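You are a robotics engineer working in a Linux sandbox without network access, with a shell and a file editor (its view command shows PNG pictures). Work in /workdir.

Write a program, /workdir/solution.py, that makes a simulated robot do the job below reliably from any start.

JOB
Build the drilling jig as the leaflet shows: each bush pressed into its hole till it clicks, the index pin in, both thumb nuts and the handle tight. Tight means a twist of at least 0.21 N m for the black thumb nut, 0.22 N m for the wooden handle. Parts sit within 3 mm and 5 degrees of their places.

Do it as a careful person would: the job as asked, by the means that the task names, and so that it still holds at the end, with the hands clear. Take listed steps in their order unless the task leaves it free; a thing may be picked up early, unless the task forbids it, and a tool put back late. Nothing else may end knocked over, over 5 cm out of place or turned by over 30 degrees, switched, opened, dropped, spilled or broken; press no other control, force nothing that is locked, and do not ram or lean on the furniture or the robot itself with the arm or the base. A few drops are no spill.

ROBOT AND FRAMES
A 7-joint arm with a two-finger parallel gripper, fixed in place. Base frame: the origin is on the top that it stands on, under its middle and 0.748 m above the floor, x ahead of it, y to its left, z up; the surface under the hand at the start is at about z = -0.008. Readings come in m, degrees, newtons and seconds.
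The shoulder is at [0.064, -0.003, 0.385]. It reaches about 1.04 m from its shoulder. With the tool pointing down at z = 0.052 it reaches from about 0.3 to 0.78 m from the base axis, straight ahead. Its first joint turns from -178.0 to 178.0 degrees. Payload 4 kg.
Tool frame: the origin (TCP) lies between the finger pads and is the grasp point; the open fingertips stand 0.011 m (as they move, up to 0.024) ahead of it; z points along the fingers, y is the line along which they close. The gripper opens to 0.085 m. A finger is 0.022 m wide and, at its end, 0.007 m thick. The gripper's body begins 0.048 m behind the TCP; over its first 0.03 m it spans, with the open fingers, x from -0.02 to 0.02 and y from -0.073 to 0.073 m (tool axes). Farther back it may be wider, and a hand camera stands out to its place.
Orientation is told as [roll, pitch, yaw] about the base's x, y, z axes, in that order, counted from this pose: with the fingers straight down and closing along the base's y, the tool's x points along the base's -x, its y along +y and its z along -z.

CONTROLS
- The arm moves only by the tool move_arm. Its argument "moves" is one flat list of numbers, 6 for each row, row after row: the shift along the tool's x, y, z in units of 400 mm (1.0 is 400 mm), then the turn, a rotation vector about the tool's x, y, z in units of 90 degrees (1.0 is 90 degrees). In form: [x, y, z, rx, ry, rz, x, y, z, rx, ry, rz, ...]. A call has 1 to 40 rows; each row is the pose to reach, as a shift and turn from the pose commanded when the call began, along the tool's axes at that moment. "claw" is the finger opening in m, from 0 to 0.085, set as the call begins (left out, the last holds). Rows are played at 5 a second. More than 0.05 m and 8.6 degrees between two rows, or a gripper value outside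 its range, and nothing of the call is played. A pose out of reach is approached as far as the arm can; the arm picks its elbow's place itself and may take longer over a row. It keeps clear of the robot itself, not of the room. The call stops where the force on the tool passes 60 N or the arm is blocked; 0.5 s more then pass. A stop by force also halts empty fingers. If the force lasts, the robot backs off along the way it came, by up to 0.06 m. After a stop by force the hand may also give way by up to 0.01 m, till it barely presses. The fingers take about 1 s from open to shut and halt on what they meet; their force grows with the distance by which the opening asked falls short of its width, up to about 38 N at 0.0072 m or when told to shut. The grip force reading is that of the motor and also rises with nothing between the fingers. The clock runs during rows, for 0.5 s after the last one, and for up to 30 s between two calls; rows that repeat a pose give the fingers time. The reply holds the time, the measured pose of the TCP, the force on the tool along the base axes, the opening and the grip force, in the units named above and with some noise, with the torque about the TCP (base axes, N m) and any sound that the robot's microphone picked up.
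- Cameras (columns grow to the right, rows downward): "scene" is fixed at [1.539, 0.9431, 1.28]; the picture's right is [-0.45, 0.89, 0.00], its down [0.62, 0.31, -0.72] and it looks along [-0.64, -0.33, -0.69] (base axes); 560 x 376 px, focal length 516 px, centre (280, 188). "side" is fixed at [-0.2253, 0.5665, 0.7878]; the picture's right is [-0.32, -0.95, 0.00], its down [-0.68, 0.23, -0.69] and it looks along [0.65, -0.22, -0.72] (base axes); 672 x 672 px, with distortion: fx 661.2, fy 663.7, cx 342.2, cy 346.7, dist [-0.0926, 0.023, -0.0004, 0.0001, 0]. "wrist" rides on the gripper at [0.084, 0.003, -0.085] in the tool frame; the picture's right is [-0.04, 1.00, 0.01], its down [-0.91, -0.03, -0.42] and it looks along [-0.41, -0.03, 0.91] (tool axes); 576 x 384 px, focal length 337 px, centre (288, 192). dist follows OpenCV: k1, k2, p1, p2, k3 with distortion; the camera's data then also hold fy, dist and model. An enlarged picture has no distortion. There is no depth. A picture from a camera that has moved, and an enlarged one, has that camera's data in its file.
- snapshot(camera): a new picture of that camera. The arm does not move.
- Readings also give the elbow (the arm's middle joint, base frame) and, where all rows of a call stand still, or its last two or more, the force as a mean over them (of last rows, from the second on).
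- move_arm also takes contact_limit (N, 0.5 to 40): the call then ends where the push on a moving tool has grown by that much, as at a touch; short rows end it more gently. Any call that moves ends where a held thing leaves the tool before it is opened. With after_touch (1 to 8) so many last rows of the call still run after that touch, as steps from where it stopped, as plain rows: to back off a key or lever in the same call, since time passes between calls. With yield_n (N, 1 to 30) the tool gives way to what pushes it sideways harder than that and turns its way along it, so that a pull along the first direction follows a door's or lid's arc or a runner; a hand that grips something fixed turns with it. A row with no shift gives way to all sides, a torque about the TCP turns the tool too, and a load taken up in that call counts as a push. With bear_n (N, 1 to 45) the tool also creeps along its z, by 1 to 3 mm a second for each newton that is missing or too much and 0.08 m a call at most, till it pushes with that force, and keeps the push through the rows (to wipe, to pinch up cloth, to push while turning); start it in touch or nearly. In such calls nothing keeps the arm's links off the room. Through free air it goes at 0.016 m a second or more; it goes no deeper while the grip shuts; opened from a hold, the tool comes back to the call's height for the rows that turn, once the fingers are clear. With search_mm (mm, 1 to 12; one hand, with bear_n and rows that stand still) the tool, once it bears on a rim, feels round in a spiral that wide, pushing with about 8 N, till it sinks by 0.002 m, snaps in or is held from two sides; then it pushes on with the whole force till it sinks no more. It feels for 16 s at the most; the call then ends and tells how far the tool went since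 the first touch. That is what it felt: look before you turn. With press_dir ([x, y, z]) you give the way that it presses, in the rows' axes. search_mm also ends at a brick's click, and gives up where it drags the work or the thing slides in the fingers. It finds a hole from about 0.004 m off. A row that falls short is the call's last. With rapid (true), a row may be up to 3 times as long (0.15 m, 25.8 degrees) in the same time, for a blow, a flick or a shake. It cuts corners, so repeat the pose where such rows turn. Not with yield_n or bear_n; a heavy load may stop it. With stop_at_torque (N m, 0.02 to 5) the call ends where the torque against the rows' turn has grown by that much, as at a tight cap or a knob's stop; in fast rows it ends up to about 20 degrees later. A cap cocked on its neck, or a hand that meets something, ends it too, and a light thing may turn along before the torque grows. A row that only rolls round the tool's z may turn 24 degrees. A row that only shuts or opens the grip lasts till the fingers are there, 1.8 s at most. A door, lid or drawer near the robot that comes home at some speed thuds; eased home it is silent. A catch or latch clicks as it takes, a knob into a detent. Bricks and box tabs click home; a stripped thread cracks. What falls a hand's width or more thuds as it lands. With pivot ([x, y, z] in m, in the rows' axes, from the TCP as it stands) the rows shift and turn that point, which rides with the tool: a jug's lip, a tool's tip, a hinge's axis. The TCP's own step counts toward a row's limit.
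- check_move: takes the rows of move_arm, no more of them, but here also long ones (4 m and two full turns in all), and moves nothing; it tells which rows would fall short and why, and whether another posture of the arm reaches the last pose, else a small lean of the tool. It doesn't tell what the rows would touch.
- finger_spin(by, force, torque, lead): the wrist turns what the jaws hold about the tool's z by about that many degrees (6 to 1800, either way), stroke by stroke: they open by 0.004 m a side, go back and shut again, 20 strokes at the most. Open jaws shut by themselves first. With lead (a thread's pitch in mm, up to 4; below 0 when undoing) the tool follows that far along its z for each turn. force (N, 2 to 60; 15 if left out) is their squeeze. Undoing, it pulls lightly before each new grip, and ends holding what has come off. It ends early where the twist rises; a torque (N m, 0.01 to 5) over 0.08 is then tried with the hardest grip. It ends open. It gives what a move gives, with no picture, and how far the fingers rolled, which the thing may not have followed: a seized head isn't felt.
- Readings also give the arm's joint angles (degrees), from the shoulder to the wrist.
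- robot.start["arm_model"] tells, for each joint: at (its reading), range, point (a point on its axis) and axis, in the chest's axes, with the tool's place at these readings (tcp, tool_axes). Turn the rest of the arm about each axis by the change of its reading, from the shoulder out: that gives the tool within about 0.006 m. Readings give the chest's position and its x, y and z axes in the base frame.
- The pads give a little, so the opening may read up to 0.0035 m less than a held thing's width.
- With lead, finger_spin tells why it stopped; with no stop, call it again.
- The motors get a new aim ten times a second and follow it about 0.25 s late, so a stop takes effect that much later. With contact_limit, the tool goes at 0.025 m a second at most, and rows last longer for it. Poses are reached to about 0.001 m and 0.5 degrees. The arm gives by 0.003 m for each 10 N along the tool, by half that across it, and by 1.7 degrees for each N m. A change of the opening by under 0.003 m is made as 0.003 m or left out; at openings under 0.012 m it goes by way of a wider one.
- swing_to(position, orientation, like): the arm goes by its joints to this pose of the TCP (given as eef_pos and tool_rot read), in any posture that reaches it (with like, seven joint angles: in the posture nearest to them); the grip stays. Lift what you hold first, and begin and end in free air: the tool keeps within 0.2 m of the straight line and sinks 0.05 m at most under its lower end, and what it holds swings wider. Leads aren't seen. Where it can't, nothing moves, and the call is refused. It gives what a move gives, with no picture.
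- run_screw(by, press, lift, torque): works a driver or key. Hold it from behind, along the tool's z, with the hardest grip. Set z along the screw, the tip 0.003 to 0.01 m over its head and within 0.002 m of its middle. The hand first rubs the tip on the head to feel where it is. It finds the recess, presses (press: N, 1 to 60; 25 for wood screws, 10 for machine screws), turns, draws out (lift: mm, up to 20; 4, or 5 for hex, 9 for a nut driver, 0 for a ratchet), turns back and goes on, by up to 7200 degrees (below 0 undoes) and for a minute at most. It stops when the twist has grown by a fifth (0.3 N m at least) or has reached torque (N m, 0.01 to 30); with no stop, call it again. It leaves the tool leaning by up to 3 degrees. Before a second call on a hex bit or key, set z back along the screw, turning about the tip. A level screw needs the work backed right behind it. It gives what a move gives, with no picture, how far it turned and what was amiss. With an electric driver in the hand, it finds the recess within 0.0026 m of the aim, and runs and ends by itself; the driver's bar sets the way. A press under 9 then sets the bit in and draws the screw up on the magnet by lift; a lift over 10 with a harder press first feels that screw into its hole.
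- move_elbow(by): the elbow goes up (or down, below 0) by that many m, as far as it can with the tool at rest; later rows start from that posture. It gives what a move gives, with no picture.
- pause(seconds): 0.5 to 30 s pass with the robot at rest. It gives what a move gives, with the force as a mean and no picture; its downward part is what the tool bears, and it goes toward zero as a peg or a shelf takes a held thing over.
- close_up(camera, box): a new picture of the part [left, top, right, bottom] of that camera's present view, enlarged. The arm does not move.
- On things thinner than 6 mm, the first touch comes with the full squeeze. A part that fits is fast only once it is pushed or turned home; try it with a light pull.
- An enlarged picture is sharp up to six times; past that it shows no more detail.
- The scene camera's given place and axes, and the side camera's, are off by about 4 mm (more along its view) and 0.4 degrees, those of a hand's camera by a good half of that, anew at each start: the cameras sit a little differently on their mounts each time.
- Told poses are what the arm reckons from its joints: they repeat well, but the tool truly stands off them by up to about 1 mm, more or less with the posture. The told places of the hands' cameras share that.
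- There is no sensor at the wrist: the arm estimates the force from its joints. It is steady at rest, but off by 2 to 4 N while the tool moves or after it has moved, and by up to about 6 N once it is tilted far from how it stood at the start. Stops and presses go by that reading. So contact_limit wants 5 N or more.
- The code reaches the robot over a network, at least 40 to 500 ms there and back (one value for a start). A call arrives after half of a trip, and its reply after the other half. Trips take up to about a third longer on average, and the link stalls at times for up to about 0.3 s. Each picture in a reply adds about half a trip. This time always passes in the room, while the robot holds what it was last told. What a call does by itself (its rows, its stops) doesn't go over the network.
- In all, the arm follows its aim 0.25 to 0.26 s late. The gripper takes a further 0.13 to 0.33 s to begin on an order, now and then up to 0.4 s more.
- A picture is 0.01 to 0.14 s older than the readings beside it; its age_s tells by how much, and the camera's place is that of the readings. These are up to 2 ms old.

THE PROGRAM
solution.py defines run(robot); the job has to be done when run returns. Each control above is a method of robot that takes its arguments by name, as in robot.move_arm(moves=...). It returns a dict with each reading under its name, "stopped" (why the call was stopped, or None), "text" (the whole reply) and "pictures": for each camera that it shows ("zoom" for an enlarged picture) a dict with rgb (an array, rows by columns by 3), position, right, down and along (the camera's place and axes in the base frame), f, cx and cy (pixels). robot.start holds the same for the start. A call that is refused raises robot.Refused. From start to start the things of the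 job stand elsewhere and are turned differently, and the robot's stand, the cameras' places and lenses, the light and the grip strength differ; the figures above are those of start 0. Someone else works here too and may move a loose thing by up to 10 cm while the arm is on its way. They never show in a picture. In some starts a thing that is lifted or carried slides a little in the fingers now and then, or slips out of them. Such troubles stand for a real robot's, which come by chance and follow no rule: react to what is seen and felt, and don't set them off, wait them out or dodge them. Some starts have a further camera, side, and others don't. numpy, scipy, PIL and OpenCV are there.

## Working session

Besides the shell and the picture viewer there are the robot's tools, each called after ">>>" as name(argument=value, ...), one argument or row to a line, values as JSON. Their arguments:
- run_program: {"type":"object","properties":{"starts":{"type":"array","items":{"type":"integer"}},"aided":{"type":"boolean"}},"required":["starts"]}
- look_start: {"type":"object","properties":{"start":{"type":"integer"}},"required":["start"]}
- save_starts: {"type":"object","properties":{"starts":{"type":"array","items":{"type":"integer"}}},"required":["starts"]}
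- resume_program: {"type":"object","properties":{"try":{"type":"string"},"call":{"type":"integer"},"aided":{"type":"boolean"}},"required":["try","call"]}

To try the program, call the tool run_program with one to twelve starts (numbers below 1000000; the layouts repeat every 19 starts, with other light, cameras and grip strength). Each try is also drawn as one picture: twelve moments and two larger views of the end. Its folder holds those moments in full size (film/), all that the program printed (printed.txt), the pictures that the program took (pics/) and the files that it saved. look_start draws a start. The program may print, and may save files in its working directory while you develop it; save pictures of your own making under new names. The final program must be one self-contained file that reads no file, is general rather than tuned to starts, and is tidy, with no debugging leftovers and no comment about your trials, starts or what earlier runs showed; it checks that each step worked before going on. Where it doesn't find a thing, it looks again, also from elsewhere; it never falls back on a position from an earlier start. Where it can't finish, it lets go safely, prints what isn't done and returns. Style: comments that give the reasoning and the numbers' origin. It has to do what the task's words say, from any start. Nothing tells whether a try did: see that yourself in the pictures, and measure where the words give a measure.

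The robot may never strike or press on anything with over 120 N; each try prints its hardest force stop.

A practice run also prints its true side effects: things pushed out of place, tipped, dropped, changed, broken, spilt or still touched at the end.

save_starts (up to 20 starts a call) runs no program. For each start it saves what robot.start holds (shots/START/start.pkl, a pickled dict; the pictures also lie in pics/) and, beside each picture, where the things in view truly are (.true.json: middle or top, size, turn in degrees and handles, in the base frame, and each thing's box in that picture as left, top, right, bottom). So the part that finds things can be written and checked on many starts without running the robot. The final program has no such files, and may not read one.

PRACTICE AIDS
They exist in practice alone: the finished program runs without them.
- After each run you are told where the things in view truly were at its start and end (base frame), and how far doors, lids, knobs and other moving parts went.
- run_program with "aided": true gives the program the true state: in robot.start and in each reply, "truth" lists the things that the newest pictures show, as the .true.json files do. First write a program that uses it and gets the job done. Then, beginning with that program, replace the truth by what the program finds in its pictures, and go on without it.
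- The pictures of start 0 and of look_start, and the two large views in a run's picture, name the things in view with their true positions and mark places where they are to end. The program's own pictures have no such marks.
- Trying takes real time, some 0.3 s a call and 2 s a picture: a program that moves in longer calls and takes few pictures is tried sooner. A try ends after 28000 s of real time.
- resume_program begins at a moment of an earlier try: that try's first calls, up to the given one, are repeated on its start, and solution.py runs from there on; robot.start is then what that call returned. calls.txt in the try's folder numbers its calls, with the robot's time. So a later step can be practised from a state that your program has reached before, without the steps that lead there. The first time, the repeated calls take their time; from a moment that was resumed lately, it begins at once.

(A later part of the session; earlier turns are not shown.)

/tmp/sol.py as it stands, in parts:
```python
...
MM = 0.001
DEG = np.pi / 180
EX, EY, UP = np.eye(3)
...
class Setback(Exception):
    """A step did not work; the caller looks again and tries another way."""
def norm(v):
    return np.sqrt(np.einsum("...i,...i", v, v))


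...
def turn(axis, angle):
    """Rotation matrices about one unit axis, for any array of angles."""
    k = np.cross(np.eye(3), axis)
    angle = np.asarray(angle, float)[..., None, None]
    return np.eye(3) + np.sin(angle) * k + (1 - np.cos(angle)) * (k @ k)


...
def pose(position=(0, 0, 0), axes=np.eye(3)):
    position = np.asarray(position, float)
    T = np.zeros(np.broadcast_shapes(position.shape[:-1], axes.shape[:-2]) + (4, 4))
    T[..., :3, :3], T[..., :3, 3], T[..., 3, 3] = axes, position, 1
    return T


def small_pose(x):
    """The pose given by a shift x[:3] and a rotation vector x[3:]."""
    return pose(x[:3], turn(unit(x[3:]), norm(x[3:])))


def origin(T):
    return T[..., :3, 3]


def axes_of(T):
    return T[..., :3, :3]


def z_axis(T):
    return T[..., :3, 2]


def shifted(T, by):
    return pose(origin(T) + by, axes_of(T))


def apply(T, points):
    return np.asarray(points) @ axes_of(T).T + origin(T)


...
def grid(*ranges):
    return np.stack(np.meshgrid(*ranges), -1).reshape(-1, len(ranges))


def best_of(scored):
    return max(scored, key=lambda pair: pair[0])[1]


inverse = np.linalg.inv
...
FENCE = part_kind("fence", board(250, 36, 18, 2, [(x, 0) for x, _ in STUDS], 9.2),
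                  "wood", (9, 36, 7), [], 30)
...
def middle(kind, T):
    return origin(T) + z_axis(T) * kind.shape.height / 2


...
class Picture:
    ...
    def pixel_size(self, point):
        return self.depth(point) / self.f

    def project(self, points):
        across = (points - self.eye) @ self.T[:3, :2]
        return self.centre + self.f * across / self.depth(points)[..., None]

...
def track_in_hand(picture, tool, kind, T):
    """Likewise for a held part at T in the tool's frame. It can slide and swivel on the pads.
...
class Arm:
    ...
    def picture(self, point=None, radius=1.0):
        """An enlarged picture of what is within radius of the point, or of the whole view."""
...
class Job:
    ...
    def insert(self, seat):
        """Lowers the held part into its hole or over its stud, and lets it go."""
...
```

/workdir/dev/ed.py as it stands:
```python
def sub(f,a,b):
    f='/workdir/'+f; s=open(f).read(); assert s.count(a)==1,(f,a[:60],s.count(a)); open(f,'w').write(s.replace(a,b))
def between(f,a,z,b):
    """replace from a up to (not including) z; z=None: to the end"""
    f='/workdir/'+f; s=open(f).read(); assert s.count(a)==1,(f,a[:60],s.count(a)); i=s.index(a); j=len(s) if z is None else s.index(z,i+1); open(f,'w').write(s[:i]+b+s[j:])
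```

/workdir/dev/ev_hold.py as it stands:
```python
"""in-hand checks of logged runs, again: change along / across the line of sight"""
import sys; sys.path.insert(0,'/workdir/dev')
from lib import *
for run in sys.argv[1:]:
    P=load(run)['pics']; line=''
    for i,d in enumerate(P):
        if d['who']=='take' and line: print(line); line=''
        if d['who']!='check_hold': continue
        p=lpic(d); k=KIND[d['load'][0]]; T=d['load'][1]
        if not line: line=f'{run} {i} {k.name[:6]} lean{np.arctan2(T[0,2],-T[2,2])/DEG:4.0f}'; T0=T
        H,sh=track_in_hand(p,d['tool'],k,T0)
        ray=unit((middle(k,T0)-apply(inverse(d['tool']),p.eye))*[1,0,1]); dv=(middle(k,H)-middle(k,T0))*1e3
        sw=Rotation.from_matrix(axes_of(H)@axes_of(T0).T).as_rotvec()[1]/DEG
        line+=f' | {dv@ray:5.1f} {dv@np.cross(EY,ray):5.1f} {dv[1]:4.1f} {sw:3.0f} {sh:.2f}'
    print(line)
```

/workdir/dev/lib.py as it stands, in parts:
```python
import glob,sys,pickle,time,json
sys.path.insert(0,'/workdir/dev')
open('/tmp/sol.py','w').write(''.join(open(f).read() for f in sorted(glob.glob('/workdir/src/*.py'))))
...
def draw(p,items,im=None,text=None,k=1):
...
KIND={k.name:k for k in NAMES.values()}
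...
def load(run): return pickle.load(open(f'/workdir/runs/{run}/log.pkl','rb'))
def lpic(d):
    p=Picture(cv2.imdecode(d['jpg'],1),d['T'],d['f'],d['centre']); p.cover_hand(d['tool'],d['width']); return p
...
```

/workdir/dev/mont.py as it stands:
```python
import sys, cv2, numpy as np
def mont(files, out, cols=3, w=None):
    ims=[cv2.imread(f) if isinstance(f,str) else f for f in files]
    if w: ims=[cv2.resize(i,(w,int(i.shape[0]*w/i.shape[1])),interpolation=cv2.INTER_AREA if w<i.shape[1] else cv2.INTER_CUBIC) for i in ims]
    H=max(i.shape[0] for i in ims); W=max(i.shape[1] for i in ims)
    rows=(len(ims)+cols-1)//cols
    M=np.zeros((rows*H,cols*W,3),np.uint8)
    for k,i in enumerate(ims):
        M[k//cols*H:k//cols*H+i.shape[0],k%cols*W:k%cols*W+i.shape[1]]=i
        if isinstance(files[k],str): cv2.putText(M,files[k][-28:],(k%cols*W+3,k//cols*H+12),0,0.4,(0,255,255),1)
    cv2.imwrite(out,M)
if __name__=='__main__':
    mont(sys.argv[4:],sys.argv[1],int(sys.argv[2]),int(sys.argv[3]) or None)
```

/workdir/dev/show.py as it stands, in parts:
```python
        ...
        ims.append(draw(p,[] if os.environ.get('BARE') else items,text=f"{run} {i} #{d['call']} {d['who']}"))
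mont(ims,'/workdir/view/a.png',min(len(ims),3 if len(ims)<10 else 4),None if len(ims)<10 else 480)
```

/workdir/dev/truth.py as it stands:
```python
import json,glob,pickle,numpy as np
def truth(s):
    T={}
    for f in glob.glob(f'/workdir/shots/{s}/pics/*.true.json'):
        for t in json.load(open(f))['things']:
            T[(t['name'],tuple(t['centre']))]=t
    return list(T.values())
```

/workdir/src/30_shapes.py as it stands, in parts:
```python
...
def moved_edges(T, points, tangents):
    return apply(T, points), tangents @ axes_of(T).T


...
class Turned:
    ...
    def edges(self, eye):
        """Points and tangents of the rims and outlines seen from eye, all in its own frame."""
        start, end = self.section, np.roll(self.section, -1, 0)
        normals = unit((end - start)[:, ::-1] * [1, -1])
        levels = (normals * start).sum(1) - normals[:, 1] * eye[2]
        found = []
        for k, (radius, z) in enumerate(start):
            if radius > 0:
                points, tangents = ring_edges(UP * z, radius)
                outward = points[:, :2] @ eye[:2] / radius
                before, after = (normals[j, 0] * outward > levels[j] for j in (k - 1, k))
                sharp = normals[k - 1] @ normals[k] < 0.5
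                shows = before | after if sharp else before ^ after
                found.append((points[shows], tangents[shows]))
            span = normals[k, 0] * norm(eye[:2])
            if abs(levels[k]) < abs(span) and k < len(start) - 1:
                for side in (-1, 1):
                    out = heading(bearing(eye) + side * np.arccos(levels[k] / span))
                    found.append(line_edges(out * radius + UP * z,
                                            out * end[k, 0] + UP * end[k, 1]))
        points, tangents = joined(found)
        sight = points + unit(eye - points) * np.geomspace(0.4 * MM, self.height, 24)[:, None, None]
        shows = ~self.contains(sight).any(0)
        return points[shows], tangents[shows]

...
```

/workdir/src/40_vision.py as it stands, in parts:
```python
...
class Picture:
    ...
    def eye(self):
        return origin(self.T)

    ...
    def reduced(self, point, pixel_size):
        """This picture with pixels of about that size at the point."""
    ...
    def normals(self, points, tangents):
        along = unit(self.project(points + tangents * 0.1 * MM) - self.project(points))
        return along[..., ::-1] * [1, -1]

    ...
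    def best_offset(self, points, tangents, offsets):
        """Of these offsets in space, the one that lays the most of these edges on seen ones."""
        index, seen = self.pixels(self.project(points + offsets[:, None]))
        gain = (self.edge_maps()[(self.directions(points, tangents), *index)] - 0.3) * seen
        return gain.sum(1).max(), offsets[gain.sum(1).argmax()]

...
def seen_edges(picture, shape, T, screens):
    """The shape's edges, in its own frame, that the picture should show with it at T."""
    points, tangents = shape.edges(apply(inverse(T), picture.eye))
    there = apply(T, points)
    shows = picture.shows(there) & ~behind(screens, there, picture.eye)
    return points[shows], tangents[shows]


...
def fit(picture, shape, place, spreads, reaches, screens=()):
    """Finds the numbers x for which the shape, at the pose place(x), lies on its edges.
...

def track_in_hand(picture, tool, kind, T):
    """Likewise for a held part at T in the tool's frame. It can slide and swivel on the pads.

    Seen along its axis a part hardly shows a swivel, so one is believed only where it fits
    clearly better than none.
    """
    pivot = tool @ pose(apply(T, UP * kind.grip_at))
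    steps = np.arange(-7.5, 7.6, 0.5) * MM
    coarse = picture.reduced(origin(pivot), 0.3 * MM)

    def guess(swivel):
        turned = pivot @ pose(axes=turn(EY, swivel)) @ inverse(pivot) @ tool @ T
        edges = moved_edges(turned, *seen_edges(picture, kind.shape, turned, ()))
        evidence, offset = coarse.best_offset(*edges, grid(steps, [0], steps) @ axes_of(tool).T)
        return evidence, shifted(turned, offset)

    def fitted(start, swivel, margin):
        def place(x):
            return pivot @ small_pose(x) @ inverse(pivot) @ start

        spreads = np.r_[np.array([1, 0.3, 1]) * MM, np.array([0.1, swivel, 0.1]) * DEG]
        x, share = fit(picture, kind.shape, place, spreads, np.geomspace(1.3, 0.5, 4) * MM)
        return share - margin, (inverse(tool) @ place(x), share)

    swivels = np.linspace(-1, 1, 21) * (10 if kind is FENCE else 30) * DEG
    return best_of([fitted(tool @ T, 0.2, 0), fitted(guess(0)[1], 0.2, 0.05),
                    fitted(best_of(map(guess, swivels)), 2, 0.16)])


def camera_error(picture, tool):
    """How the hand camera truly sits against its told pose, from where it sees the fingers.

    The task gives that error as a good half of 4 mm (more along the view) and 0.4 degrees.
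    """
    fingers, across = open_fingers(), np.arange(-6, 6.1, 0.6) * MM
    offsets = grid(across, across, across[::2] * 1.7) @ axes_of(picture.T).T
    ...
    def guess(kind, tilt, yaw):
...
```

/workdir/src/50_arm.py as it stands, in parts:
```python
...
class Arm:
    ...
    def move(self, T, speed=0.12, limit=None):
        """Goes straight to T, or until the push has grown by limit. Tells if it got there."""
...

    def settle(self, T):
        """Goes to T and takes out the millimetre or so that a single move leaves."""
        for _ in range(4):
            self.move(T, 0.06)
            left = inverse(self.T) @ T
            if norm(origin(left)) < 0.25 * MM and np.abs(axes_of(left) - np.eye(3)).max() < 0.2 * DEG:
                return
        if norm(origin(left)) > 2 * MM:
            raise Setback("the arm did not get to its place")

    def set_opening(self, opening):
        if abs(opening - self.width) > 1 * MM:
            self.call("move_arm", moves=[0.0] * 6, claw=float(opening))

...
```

```bash
cd /workdir && python - <<'E'
import sys; sys.path.insert(0,'dev')
from ed import *
between('src/50_arm.py','    def settle(self, T):','    def set_opening','''    def settle(self, T):
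        """Goes to T and takes out most of the millimetre or so that a single move leaves.

        The joints stick and slip, so a full correction would overshoot.
        """
        self.move(T, 0.06)
        for _ in range(3):
            if norm(origin(T - self.T)[:2]) > 0.25 * MM:
                self.move(shifted(T, 0.3 * origin(self.T - T)), 0.06)
        if norm(origin(T - self.T)) > 4 * MM:
            raise Setback("the arm did not get to its place")

''')
sub('src/40_vision.py','''        return evidence, shifted(turned, offset)

    def fitted(start, swivel, margin):
        def place(x):
            return pivot @ small_pose(x) @ inverse(pivot) @ start

        spreads = np.r_[np.array([1, 0.3, 1]) * MM, np.array([0.1, swivel, 0.1]) * DEG]
        x, share = fit(picture, kind.shape, place, spreads, np.geomspace(1.3, 0.5, 4) * MM)
        return share - margin, (inverse(tool) @ place(x), share)
''','''        return evidence, shifted(turned, offset)

    def fitted(start, swivel, margin):
        def place(x):
            return pivot @ small_pose(x) @ inverse(pivot) @ start

        spreads = np.r_[np.array([1, 0.3, 1]) * MM, np.array([0.1, swivel, 0.1]) * DEG]
        x, share = fit(picture, kind.shape, place, spreads, np.geomspace(1.3, 0.5, 4) * MM)
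        margin += 0.6 * norm(z_axis(place(x) - tool @ T))
        return share - margin, (inverse(tool) @ place(x), share)
''')
sub('src/40_vision.py','2, 0.16)])','2, 0.1)])')
sub('src/40_vision.py','''    Seen along its axis a part hardly shows a swivel, so one is believed only where it fits
    clearly better than none.''','''    Seen along its axis a part hardly shows a swivel, so the larger one is, the better it has
    to fit to be believed.''')
E
export OMP_NUM_THREADS=1; (python dev/ev_hold.py 014_start2 014_start6 014_start1 > /tmp/h1 &  python dev/ev_hold.py 014_start7 014_start11 014_start5 >/tmp/h2; wait); cat /tmp/h1 /tmp/h2 | cut -c5-260
```

```text
start2 38 gold b lean -40 |  -1.0   0.3  0.2  -0 0.54
start2 42 gold b lean -45 |  -0.1  -0.2 -0.1   0 0.93
start2 53 gold b lean -45 |  -0.1   0.2 -0.0  -0 0.92 |   0.1   0.2 -0.0  -0 0.93
start2 60 gold b lean -45 |  -0.2  -0.0 -0.3   0 0.94 |  -0.1  -0.0 -0.2   0 0.92
start2 73 gold b lean -39 |   0.1  -0.4  0.1   0 0.98 |   0.1  -0.4  0.0   0 0.99
start2 80 silver lean  45 |  -0.2   0.0 -0.0  -0 0.90 |  -0.5  -0.5 -0.1   0 0.85 |  -0.4  -0.5 -0.1   0 0.87
start2 92 silver lean -45 |  -0.2  -0.2 -0.1   0 0.94 |   0.0   0.0 -0.2  -0 0.95 |   0.1   0.0 -0.2  -0 0.96 |  -0.0   0.0 -0.2  -0 0.96
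start2 103 silver lean  55 |  -0.3   0.2 -0.0  -0 0.91 |  -0.7   0.2  0.0   0 0.95
start2 113 silver lean -45 |   7.7  -2.0  0.0 -23 0.93 |   7.4  -1.9  0.1 -23 0.91 |   7.4  -1.9  0.1 -23 0.90 |   7.4  -1.9  0.1 -23 0.88
start2 126 index  lean -45 |   1.8   2.1 -0.3   1 0.98 |   4.2   3.9 -0.1  -2 0.91 |   4.1   3.9 -0.1  -2 0.89 |   4.2   3.9 -0.2  -2 0.89 |   5.8   4.3 -0.2  -0 0.86 |   4.2   3.9 -0.1  -2 0.86 |   4.3   3.9 -0.2  -2 0.88 |   4.3   3.9 -0.1  -2 0.86 |   3
start2 147 index  lean -45 |   1.7   2.3 -0.4   0 1.00 |   1.3   2.3 -0.3  -0 0.84 |   1.3   2.3 -0.3  -0 0.95 |   3.5   2.1 -0.3  -2 0.95 |   3.5   2.1 -0.2  -2 0.92 |   1.8   2.2 -0.2  -0 0.96 |   5.5   2.4 -0.3  -0 0.87 |   1.5   2.2 -0.2   0 0.86 |   1
start2 167 index  lean -45 |   2.3   1.9 -0.1   0 0.97 |   5.1   2.0 -0.1  -0 0.85
start2 177 fence lean  -5 |  -0.1  -0.5 -0.0   0 1.00 |  -0.1  -0.4 -0.1   0 0.99
start2 187 spacer lean   0 |   0.3   0.1 -0.0   0 0.97 |   0.2   0.1 -0.0   0 0.94
start2 194 spacer lean   0 |   0.4  -0.3 -0.0   0 1.00 |   0.5  -0.3 -0.0   0 0.95
start2 201 thumb  lean -15 |   0.2  -0.0 -0.0  -0 0.94 |   0.0  -0.0 -0.0   0 0.86
start2 210 thumb  lean  -0 |   0.4   0.0 -0.1   0 0.93 |   0.5   0.0 -0.1   0 0.96
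start2 219 handle lean -44 |  -0.1   0.2  0.1  -0 0.91 |  -0.1   0.2  0.1  -0 0.93 |  -0.0   0.2  0.1  -0 0.89
start6 49 gold b lean  45 |  -0.5  -0.2  0.0   0 0.97 |  -0.7  -0.1  0.0   0 1.00
start6 57 gold b lean  50 |  -1.0  -0.6 -0.1   0 0.80 |  -2.5  -0.7 -0.0   0 0.80 |  -2.4  -0.7 -0.0   0 0.78 |  -2.5  -0.7 -0.0   0 0.81 |  -2.5  -0.7 -0.0   0 0.77 |  -2.5  -0.7 -0.0   0 0.80 |  -2.5  -0.7 -0.0   0 0.77
start6 74 gold b lean  55 |  -0.1  -0.3 -0.1   0 0.94 |  -0.5  -0.3 -0.1   0 0.95 |  -0.5  -0.3 -0.0  -0 0.94
start6 86 silver lean -45 |   0.3  -0.0 -0.0   2 0.99 |  -0.0  -0.2 -0.0   0 0.85
start6 105 silver lean  45 |  -0.5  -0.1 -0.1   0 0.98 |  -0.7  -0.1 -0.1   0 0.94
start6 112 silver lean  45 |  -0.3  -0.0 -0.1   0 0.95 |  -0.6  -0.0 -0.1   0 0.97
start6 119 silver lean  55 |  -0.6   0.3 -0.1   0 0.97 |  -2.0   0.6 -0.1   0 0.77 |  -1.9   0.6 -0.1   0 0.71 |  -1.9   0.6 -0.1   0 0.71 |   0.2   0.9 -0.1   0 0.65 |   0.3   0.9 -0.1   0 0.67 |   0.2   0.9 -0.1   0 0.65 |   0.2   0.9 -0.1   0 0.67 |  -0
start6 139 silver lean  39 |  -0.5  -0.1 -0.0   0 0.93 |  -1.0  -0.1  0.0   0 0.95
start6 146 index  lean  25 |   0.8   0.5 -0.1  -0 1.00 |   0.6   0.5 -0.1  -0 1.00
start6 155 fence lean   5 |  -0.6  -0.5 -0.1   0 0.92 |   2.4   1.7 -0.0   0 0.93 |   2.5   1.8 -0.1   0 0.96
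start6 163 spacer lean  -0 |   0.3  -0.3 -0.1   0 0.98 |   0.3  -0.3 -0.1   0 0.99
start6 170 spacer lean -10 |   0.3  -0.4 -0.1   0 0.97 |   0.4  -0.4 -0.1   0 0.97
start6 177 thumb  lean   0 |   0.1  -0.2 -0.0   0 0.94 |   0.1  -0.2 -0.0   0 0.95
start6 186 thumb  lean  -5 |   0.3  -0.3 -0.1   0 0.97 |   0.1  -0.3 -0.1  -0 0.99
start6 195 handle lean -39 |   0.0   0.1 -0.1  -0 0.91 |  -0.0   0.0 -0.1  -0 0.84
start1 31 gold b lean -45 |   0.1   0.2 -0.0  -0 0.93 |   0.1   0.3  0.1  -0 0.81
start1 38 gold b lean -55 |   0.1   0.1  0.0  -0 0.89 |   0.1   0.2  0.0  -0 0.84
start1 45 gold b lean -50 |   0.1   0.1 -0.1  -0 0.97 |   0.1   0.1 -0.1  -0 0.95
start1 72 silver lean -45 |   0.0  -0.2 -0.0  -0 0.94 |   0.3  -0.2  0.0  -0 0.94
start1 82 silver lean -45 |  -0.0  -0.5 -0.0  -0 0.92 |   0.2  -0.5 -0.0  -0 0.98
start1 89 silver lean  45 |   0.8  -0.6 -0.0   0 0.96 |   0.6  -0.6 -0.1   0 0.97
start1 99 silver lean  50 |  -0.0   0.1 -0.0  -0 0.90 |  -0.3  -0.2  0.0   0 0.92 |  -0.3  -0.2  0.0  -0 0.93
start1 108 index  lean  -5 |   0.8   0.1  0.1   0 0.90 |   0.7   0.1  0.1   0 0.91 |   0.7   0.1  0.1   0 0.89 |   1.2   0.1  0.1   0 0.99 |   1.7   1.3  0.0  -0 0.96 |   1.6   1.3  0.0  -0 0.92 |   1.6   1.3 -0.0  -0 0.97
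start1 126 fence lean  -5 |  -0.4  -0.4 -0.0  -0 0.88 |   0.2  -0.5  0.0  -0 0.90
start1 133 spacer lean   5 |   0.2  -0.0  0.0   0 0.97 |   0.1  -0.0  0.0   0 0.99
start1 140 spacer lean   0 |  -0.0   0.0  0.0  -0 0.96 |  -0.2   0.0  0.0  -0 0.98 |  -0.3   0.0 -0.0  -0 0.99
start1 149 thumb  lean  -5 |   0.3   0.1  0.1   0 0.93 |   0.1   0.1  0.0   0 0.94
start1 158 thumb  lean   0 |   0.3  -0.4  0.0  -0 0.93 |   0.3  -0.4 -0.0  -0 0.93 |   0.3  -0.4 -0.0  -0 0.92 |   0.3  -0.4 -0.0  -0 0.95 |   0.2  -0.5 -0.0  -0 0.94 |   0.2  -0.5 -0.0  -0 0.94 |   0.2  -0.5 -0.0  -0 0.94 |   0.2  -0.5  0.0  -0 0.93 |   0
start1 177 thumb  lean  -5 |   0.3  -0.5 -0.0  -0 0.94 |   0.3  -0.5 -0.0  -0 0.96 |   0.2  -0.5 -0.0  -0 0.96
start1 188 handle lean -39 |  -0.1  -1.0 -0.1  -0 0.91 |  -0.0  -1.1 -0.1  -0 0.88
start7 26 gold b lean -45 |  -0.2  -0.4  0.1  -0 0.92 |  -0.3  -0.4  0.1  -0 0.96
start7 37 gold b lean -50 |  -0.2   0.2 -0.1  -0 1.00
start7 53 gold b lean -45 |  -0.1   0.3  0.2  -0 0.95 |  -0.0   0.3  0.2  -0 0.92
start7 78 gold b lean -50 |  -0.4   0.9  0.4   0 0.74
start7 113 gold b lean  55 |  -0.2  -0.0 -0.1   0 0.97 |  -0.4  -0.0 -0.1   0 0.93 |  -0.4  -0.0 -0.1   0 1.00
start7 122 silver lean -45 |  -0.4   0.1  0.0   0 0.95 |  -0.4   0.1 -0.0  -0 0.96
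start7 129 silver lean  55 |  -0.0  -0.5  0.1  -0 0.98 |  -0.4  -0.5  0.1   0 0.88
start7 136 silver lean  45 |  -0.4   0.1  0.0   0 0.92
start7 154 silver lean  55 |  -0.0  -0.3  0.1  -0 0.95 |  -0.4  -0.3  0.1   0 0.97
start7 164 silver lean  49 |  -0.2   0.0 -0.0   0 0.88 |  -0.7   0.0 -0.0   0 0.88
start7 171 index  lean  -5 |  -0.0   0.9 -0.1   0 1.00 |  -0.1   0.9 -0.0   0 0.99
start7 178 fence lean   0 |   0.3  -0.3 -0.0   0 0.98 |   0.3  -0.3 -0.0  -0 0.98
start7 185 spacer lean  20 |   0.3  -0.4  0.0   0 0.97 |   0.3  -0.4  0.1   0 0.97
start7 192 spacer lean  -5 |   0.3  -0.3  0.0   0 0.99 |   0.2  -0.3  0.0   0 0.99
start7 199 thumb  lean   0 |   0.2  -0.1 -0.0  -0 0.92 |  -0.0  -0.1 -0.0  -0 0.90
start7 208 thumb  lean  -5 |   0.2   0.2  0.1   0 0.97 |   0.2   0.3  0.2   0 0.94
start7 221 handle lean  39 |   0.6   0.0  0.1  -0 1.00 |   0.8   0.5 -0.2  -0 1.00
start11 31 gold b lean -45 |   1.1  -0.4  0.1   2 0.99 |   1.9  -0.4  0.1   2 0.99 |   1.5  -0.4  0.1   2 0.99
start11 40 gold b lean -45 |  -4.9  -0.7 -0.0   0 0.44
start11 44 gold b lean -55 |   0.5  -0.3 -0.1  -0 0.96 |   0.5  -0.3 -0.1  -0 0.91
start11 51 gold b lean -45 |   0.4  -0.3 -0.0   0 0.89 |   0.1  -0.3 -0.0   0 0.86
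start11 61 silver lean -45 |   0.9  -0.4 -0.2   2 0.99 |   0.3  -0.5 -0.2   0 0.89
start11 71 silver lean -50 |   0.4  -0.3 -0.0  -0 0.98 |   0.5  -0.3 -0.0  -0 1.00 |   0.5  -0.3 -0.0  -0 1.00 |   0.5  -0.4 -0.0  -0 1.00
start11 82 silver lean -45 |   0.2  -0.2  0.0   2 0.98 |  -0.5  -0.3  0.0   0 0.88 |  -0.3  -0.3  0.0   0 0.87 |  -0.4  -0.3  0.0   0 0.90
start11 93 silver lean -45 |   0.2   0.4 -0.1   1 0.99 |   0.7   0.4 -0.1   2 0.99
start11 100 index  lean  -5 |   0.5   0.6  0.0   0 0.93 |  -0.1   0.6 -0.0   0 0.92 |   0.0   0.6 -0.0   0 0.88
start11 109 fence lean  -5 |   0.9  -0.5 -0.0   0 1.00 |   0.9  -0.5 -0.0   0 1.00
start11 116 spacer lean   0 |   0.4  -0.3  0.0   0 0.97 |   0.2  -0.3  0.0   0 0.97 |   0.2  -0.3 -0.0   0 0.96
start11 125 spacer lean  -0 |   0.1   0.2  0.0   0 0.96
start11 132 spacer lean  -5 |   0.6  -0.1  0.0   0 0.98 |   0.7  -0.1  0.0   0 0.94
start11 139 thumb  lean  -0 |   0.8  -0.0  0.1   0 0.96 |   0.8  -0.0  0.0   0 0.95
start11 148 thumb  lean -10 |   1.2  -0.2  0.0   0 0.94 |   1.0  -0.2 -0.0   0 0.97
start11 157 handle lean -44 |   0.6  -0.4 -0.5   0 0.77 |   0.5  -0.5 -0.5   0 0.82
start5 28 gold b lean  55 |  -0.5   0.1  0.0  -0 0.89 |  -1.1   0.2  0.1   0 0.91
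start5 35 gold b lean -45 |   0.5   0.2  0.0   0 0.88 |   0.5   0.1 -0.0  -0 0.93
start5 60 gold b lean -45 |   0.3   0.2 -0.0   0 0.90 |   0.6   0.2 -0.1   0 0.88
start5 67 silver lean -40 |   0.2   0.4  0.1  -0 0.88 |   0.1   0.4  0.1  -0 0.90 |   0.1   0.4  0.1  -0 0.89 |   0.2   0.4  0.1  -0 0.96 |   0.2   0.4  0.0  -0 0.97 |   0.1   0.4  0.0  -0 0.97
start5 82 silver lean -45 |   0.7   0.4  0.0   0 0.79 |   0.3   0.3  0.0  -0 0.94
start5 92 silver lean -50 |   0.2  -0.0 -0.1  -0 0.99 |   0.3  -0.0 -0.1  -0 0.97
start5 99 silver lean  45 |  -0.5   0.0 -0.1   0 0.89 |  -0.5   0.0 -0.0   0 0.95
start5 106 index  lean  -5 |   0.1   1.2 -0.2   0 0.94 |   0.0   1.2 -0.2   0 0.93 |   0.0   1.2 -0.2   0 0.92
start5 115 fence lean  -5 |  -0.1   0.1 -0.0  -0 0.91 |  -0.5   0.0 -0.0   0 0.99
start5 122 spacer lean  -5 |  -0.3   0.5 -0.0  -0 0.91 |  -0.6   0.5 -0.0  -0 0.97
start5 129 spacer lean  -0 |   0.2  -0.2 -0.1   0 0.86 |   0.0  -0.2 -0.1  -0 0.98
start5 136 thumb  lean  -5 |   0.1  -0.3 -0.1  -0 0.94 |  -0.0  -0.4 -0.1  -0 0.94
start5 145 thumb  lean  -5 |   0.1  -0.0 -0.1  -0 0.85 |  -0.2  -0.0 -0.0  -0 0.88
start5 157 handle lean -39 |   0.2   0.2  0.2  -0 0.91 |   0.9   2.5  0.1  -0 0.91
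```

```bash
cd /workdir && cat > dev/hold_view.py <<'E'
"""hold_view.py run:i0:i ... : in-hand picture i, bare / with the planned hold of picture i0 / with the fit"""
import sys; sys.path.insert(0,'/workdir/dev')
from lib import *
ims=[]
for a in sys.argv[1:]:
    run,i0,i=a.split(':'); P=load(run)['pics']; d=P[int(i)]; k=KIND[d['load'][0]]; T0=P[int(i0)]['load'][1]; p=lpic(d)
    H,sh=track_in_hand(p,d['tool'],k,T0)
    c=np.rint(p.project(middle(k,d['tool']@T0))).astype(int); r=int(.024/p.pixel_size(middle(k,d['tool']@T0)))
    cut=lambda im: cv2.resize(im[max(0,c[1]-r):c[1]+r,max(0,c[0]-r):c[0]+r],(400,400))
    ims+=[cut(draw(p,x)) for x in ([],[(k.shape,d['tool']@T0)],[(k.shape,d['tool']@H)])]
    cv2.putText(ims[-1],f'{a} {sh:.2f}',(3,14),0,.5,(255,0,0),1)
mont(ims,'/workdir/view/a.png',3,None)
E
python dev/hold_view.py 014_start2:113:113 014_start6:119:119 014_start6:119:120 014_start6:57:58
```

```text
(no output)
```

View /workdir/view/a.png

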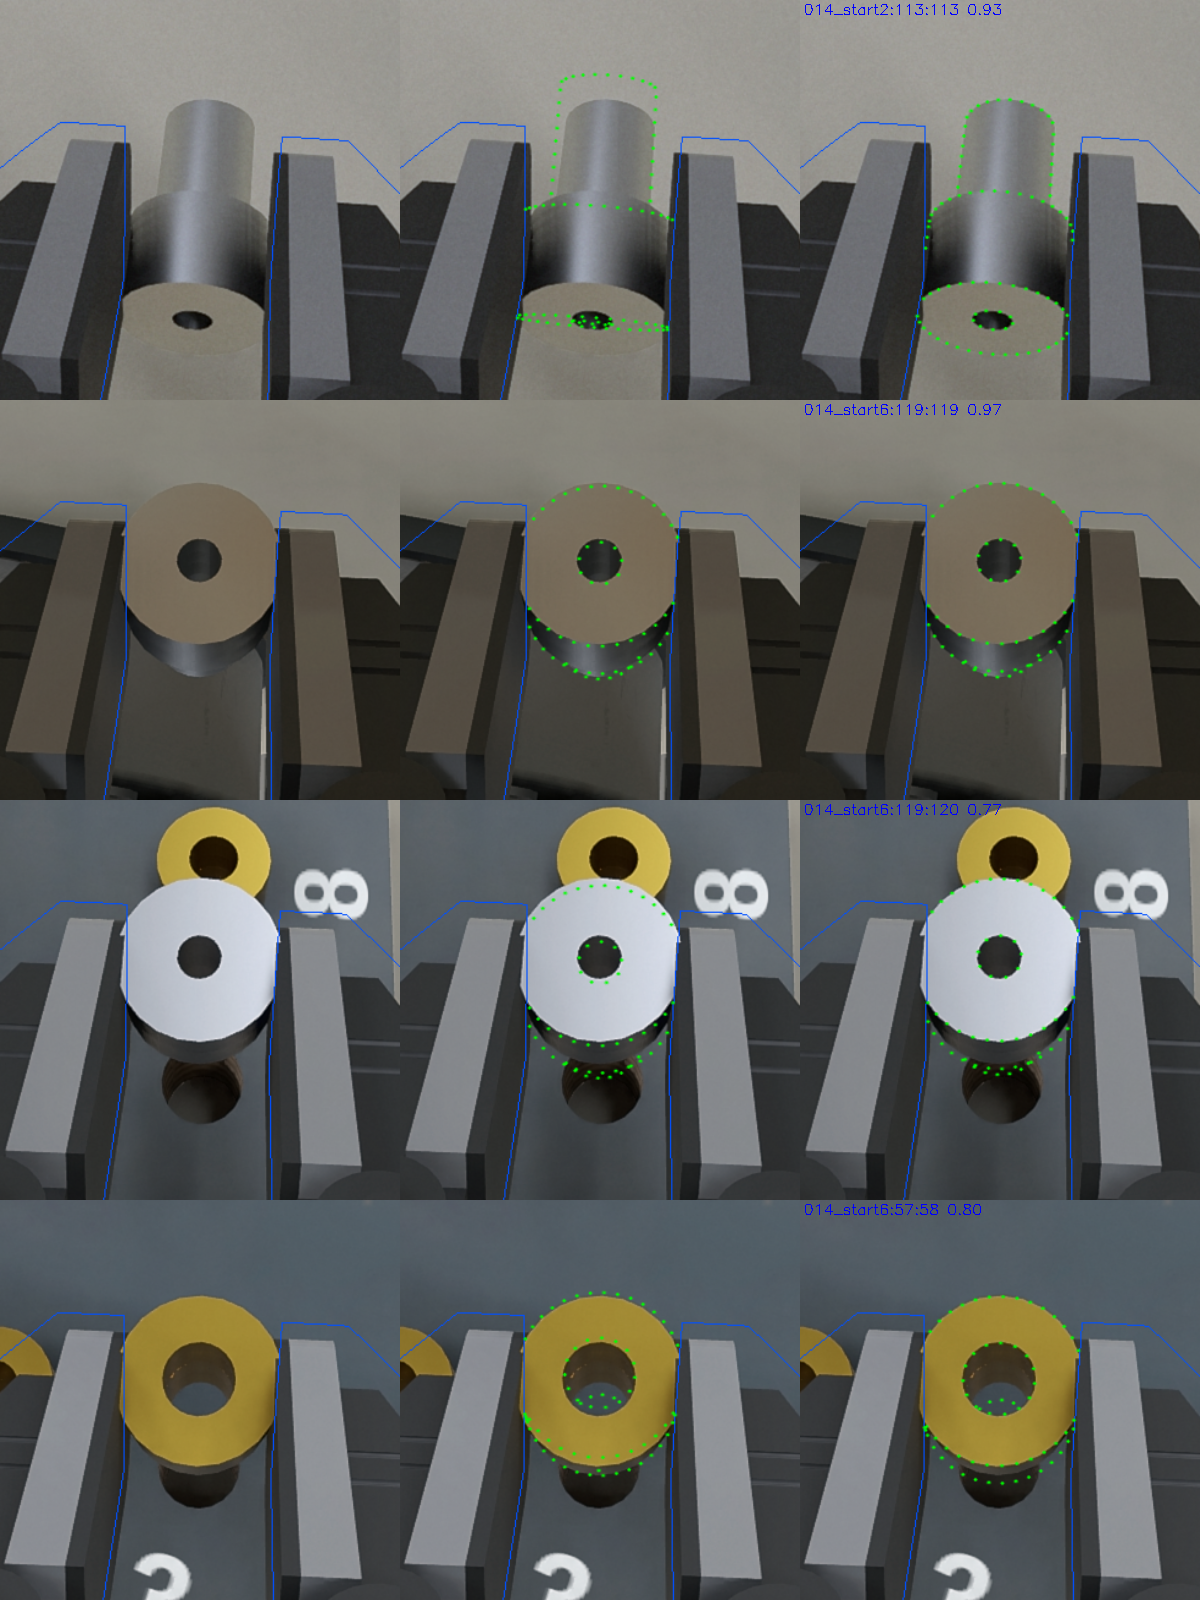

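```bash
cd /workdir && python - <<'E'
import sys; sys.path.insert(0,'dev')
from ed import *
between('src/40_vision.py','    swivels = np.linspace(-1, 1, 21)','def camera_error','''    guesses = [guess(s * DEG) for s in np.linspace(-1, 1, 21) * (10 if kind is FENCE else 30)]
    return best_of([fitted(tool @ T, 0.2, 0), fitted(guesses[10][1], 0.2, 0.05),
                    fitted(best_of(guesses[8:13]), 2, 0.08), fitted(best_of(guesses), 2, 0.08)])


''')
E
export OMP_NUM_THREADS=1; (python dev/ev_hold.py 014_start2 014_start6 014_start1 014_start3 014_start12 > /tmp/h1 &  python dev/ev_hold.py 014_start7 014_start11 014_start5 014_start14 014_start4 >/tmp/h2; wait); cat /tmp/h1 /tmp/h2 | grep -v index | grep -E " -?[1-9][0-9]* [01]\.[0-9][0-9]| 0\.[4-7][0-9]( |$)" | cut -c5-200;  python dev/hold_view.py 014_start6:119:120 014_start6:57:58 014_start11:31:31
```

```text
start2 38 gold b lean -40 |  -1.0   0.3  0.2  -0 0.54
start2 113 silver lean -45 |   7.7  -2.0  0.0 -23 0.93 |   7.4  -1.9  0.1 -23 0.91 |   7.4  -1.9  0.1 -23 0.90 |   7.4  -1.9  0.1 -23 0.88
start6 57 gold b lean  50 |  -0.7   0.4 -0.1   5 0.99 |  -2.5  -0.7 -0.0   0 0.80 |  -0.8   0.4 -0.1   5 0.99 |  -0.8   0.4 -0.0   5 0.99 |  -0.8   0.4 -0.0   5 0.99 |  -0.8   0.4 -0.1   5 0.97 | 
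start6 86 silver lean -45 |   0.3  -0.0 -0.0   2 0.99 |   0.5   0.0 -0.0   2 1.00
start6 119 silver lean  55 |  -0.6   0.3 -0.1   0 0.97 |  -0.8   1.2 -0.1   3 0.98 |  -0.8   1.2 -0.1   3 0.97 |  -0.8   1.2 -0.1   3 0.96 |  -1.0   1.2 -0.1   3 0.96 |  -1.0   1.2 -0.1   3 0.96 |
start1 38 gold b lean -55 |  -0.6  -0.0  0.0  -2 1.00 |   0.1   0.2  0.0  -0 0.84
start12 41 gold b lean -35 |   0.3   1.3 -0.0  -0 1.00 |   1.1   3.3 -0.0  -2 0.97
start12 162 silver lean -45 |   1.3   0.2 -0.1   2 0.98 |   0.1  -0.0 -0.0   0 0.87
start7 78 gold b lean -50 |  -0.4   0.9  0.4   0 0.74
start11 31 gold b lean -45 |   1.1  -0.4  0.1   2 0.99 |   1.9  -0.4  0.1   2 0.99 |   1.5  -0.4  0.1   2 0.99
start11 40 gold b lean -45 |  -4.9  -0.7 -0.0   0 0.44
start11 51 gold b lean -45 |   0.9  -0.3 -0.0   1 1.00 |   0.1  -0.3 -0.0   0 0.86
start11 61 silver lean -45 |   0.9  -0.4 -0.2   2 0.99 |   0.3  -0.5 -0.2   0 0.89
start11 82 silver lean -45 |   0.2  -0.2  0.0   2 0.98 |  -0.5  -0.3  0.0   0 0.88 |  -0.3  -0.3  0.0   0 0.87 |  -0.4  -0.3  0.0   0 0.90
start11 93 silver lean -45 |   0.2   0.4 -0.1   1 0.99 |   0.7   0.4 -0.1   2 0.99
start11 157 handle lean -44 |   0.6  -0.4 -0.5   0 0.77 |   0.5  -0.5 -0.5   0 0.82
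start5 82 silver lean -45 |   0.7   0.4  0.0   0 0.79 |   0.3   0.3  0.0  -0 0.94
start4 62 gold b lean -45 |   0.9  -0.0 -0.1   1 1.00 |   1.1   0.0 -0.1   1 0.99
start4 82 silver lean -45 |   0.7   0.0  0.0   2 1.00 |   0.7   0.0  0.0   2 0.96
start4 110 silver lean -40 |  -1.0   0.2  0.0  -0 0.42
start4 114 silver lean -45 |   0.0  -0.3  0.1   0 0.87 |   1.1  -0.2  0.0   2 0.97
```

View /workdir/view/a.png

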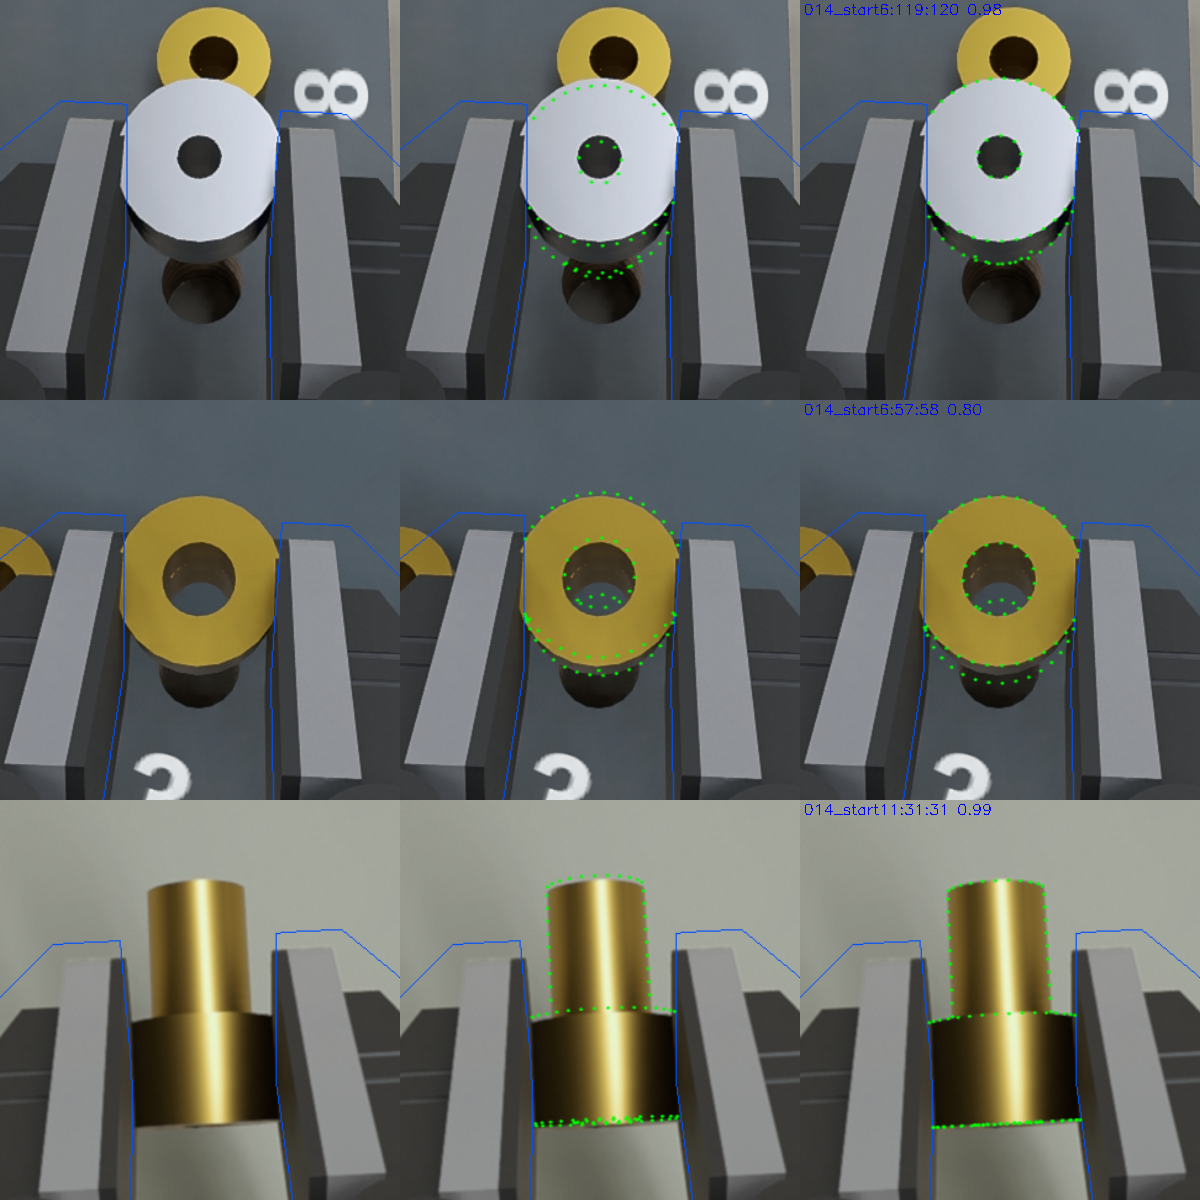

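```bash
cd /workdir && python - <<'E'
import sys; sys.path.insert(0,'dev')
from ed import *
sub('src/30_shapes.py','''        levels = (normals * start).sum(1) - normals[:, 1] * eye[2]
''','''        # An end face counts as turned away while it is so flat to the eye that it only mirrors.
        glancing = 0.15 * norm(eye) * (normals[:, 0] == 0)
        levels = (normals * start).sum(1) - normals[:, 1] * eye[2] + glancing
''')
between('src/40_vision.py','def track_in_hand','def camera_error','''def track_in_hand(picture, tool, kind, T):
    """Likewise for a held part at T in the tool's frame. It can slide and swivel on the pads.

    One picture tells these apart only weakly, so the larger a change is, the more edges it
    has to gain to be believed.
    """
    pivot, steps = tool @ pose(apply(T, UP * kind.grip_at)), np.arange(-7.5, 7.6, 0.5) * MM
    coarse = picture.reduced(origin(pivot), 0.3 * MM)

    def edges_at(there):
        return moved_edges(there, *seen_edges(picture, kind.shape, there, ()))

    def guess(swivel):
        turned = pivot @ pose(axes=turn(EY, swivel)) @ inverse(pivot) @ tool @ T
        slides = grid(steps, [0], steps) @ axes_of(tool).T
        evidence, slide = coarse.best_offset(*edges_at(turned), slides)
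        return evidence, shifted(turned, slide)

    def fitted(start, swivel, margin):
        def place(x):
            return pivot @ small_pose(x) @ inverse(pivot) @ start

        spreads = np.r_[np.array([1, 0.3, 1]) * MM, np.array([0.1, swivel, 0.1]) * DEG]
        x, share = fit(picture, kind.shape, place, spreads, np.geomspace(1.3, 0.5, 4) * MM)
        before, after = (len(edges_at(there)[0]) for there in (tool @ T, place(x)))
        margin += 0.3 * norm(z_axis(place(x) - tool @ T))
        return share * after / max(before, after, 1) - margin, (inverse(tool) @ place(x), share)

    guesses = [guess(s * DEG) for s in np.linspace(-1, 1, 21) * (10 if kind is FENCE else 30)]
    return best_of([fitted(tool @ T, 0.2, 0), fitted(guesses[10][1], 0.2, 0.04),
                    *(fitted(best_of(some), 2, 0.06)
                      for some in (guesses[7:10], guesses[11:14], guesses))])


''')
E
export OMP_NUM_THREADS=1; (python dev/ev_hold.py 014_start2 014_start6 014_start1 014_start3 014_start12 > /tmp/h1 &  python dev/ev_hold.py 014_start7 014_start11 014_start5 014_start14 014_start4 >/tmp/h2; wait); cat /tmp/h1 /tmp/h2 | grep -v index | grep -E " -?[1-9][0-9]* [01]\.[0-9][0-9]| 0\.[4-7][0-9]( |$)" | cut -c5-200
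```

```text
start2 38 gold b lean -40 |  -0.9   0.4  0.1  -0 0.47
start2 80 silver lean  45 |   0.1  -0.1 -0.1  -0 0.97 |  -0.3   0.6 -0.1   5 0.96 |  -0.3   0.6 -0.1   5 0.98
start2 113 silver lean -45 |   7.7  -2.0  0.0 -23 0.93 |   7.4  -1.9  0.1 -23 0.91 |   7.4  -1.9  0.1 -23 0.90 |   7.4  -1.9  0.1 -23 0.88
start6 57 gold b lean  50 |  -1.0  -0.6 -0.1   0 0.80 |  -0.1   3.4 -0.0  17 0.93 |  -0.1   3.4 -0.0  17 0.91 |  -0.1   3.4 -0.0  18 0.90 |  -0.2   3.4 -0.0  17 0.93 |  -2.5  -0.7 -0.0   0 0.80 | 
start6 119 silver lean  55 |  -0.6   0.3 -0.1   0 0.97 |  -0.8   1.2 -0.1   3 0.98 |  -0.8   1.2 -0.1   3 0.97 |  -0.8   1.2 -0.1   3 0.96 |  -1.0   1.2 -0.1   3 0.96 |  -1.0   1.2 -0.1   3 0.96 |
start6 195 handle lean -39 |  -0.2  -0.0 -0.1   0 0.79 |  -0.4  -0.1 -0.1   0 0.77
start12 41 gold b lean -35 |   0.3   1.3 -0.0  -0 1.00 |   1.1   3.3 -0.0  -2 0.97
start7 78 gold b lean -50 |  -0.7   2.1  0.5   9 0.90
start7 164 silver lean  49 |  -0.2   0.0 -0.0   0 0.88 |   1.6   2.5 -0.0  10 0.98
start11 31 gold b lean -45 |   0.3  -0.5  0.1  -0 0.96 |   1.1  -0.4  0.1   1 0.98 |   0.5  -0.5  0.1   0 0.92
start11 40 gold b lean -45 |  -0.4   0.2 -0.1   0 0.42
start11 93 silver lean -45 |  -0.4   0.3 -0.1   0 0.97 |   0.5   0.4 -0.1   1 0.98
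start11 157 handle lean -44 |   0.6  -0.4 -0.5   0 0.77 |   0.5  -0.5 -0.5   0 0.82
start14 122 silver lean -55 |   1.4   0.7 -0.2   1 0.99 |   1.3   0.8 -0.2   2 0.94
start4 110 silver lean -40 |  -0.8   0.4  0.0  -0 0.42
start4 114 silver lean -45 |  -0.2  -0.3  0.1  -0 0.95 |   0.9  -0.2  0.0   1 0.96
```

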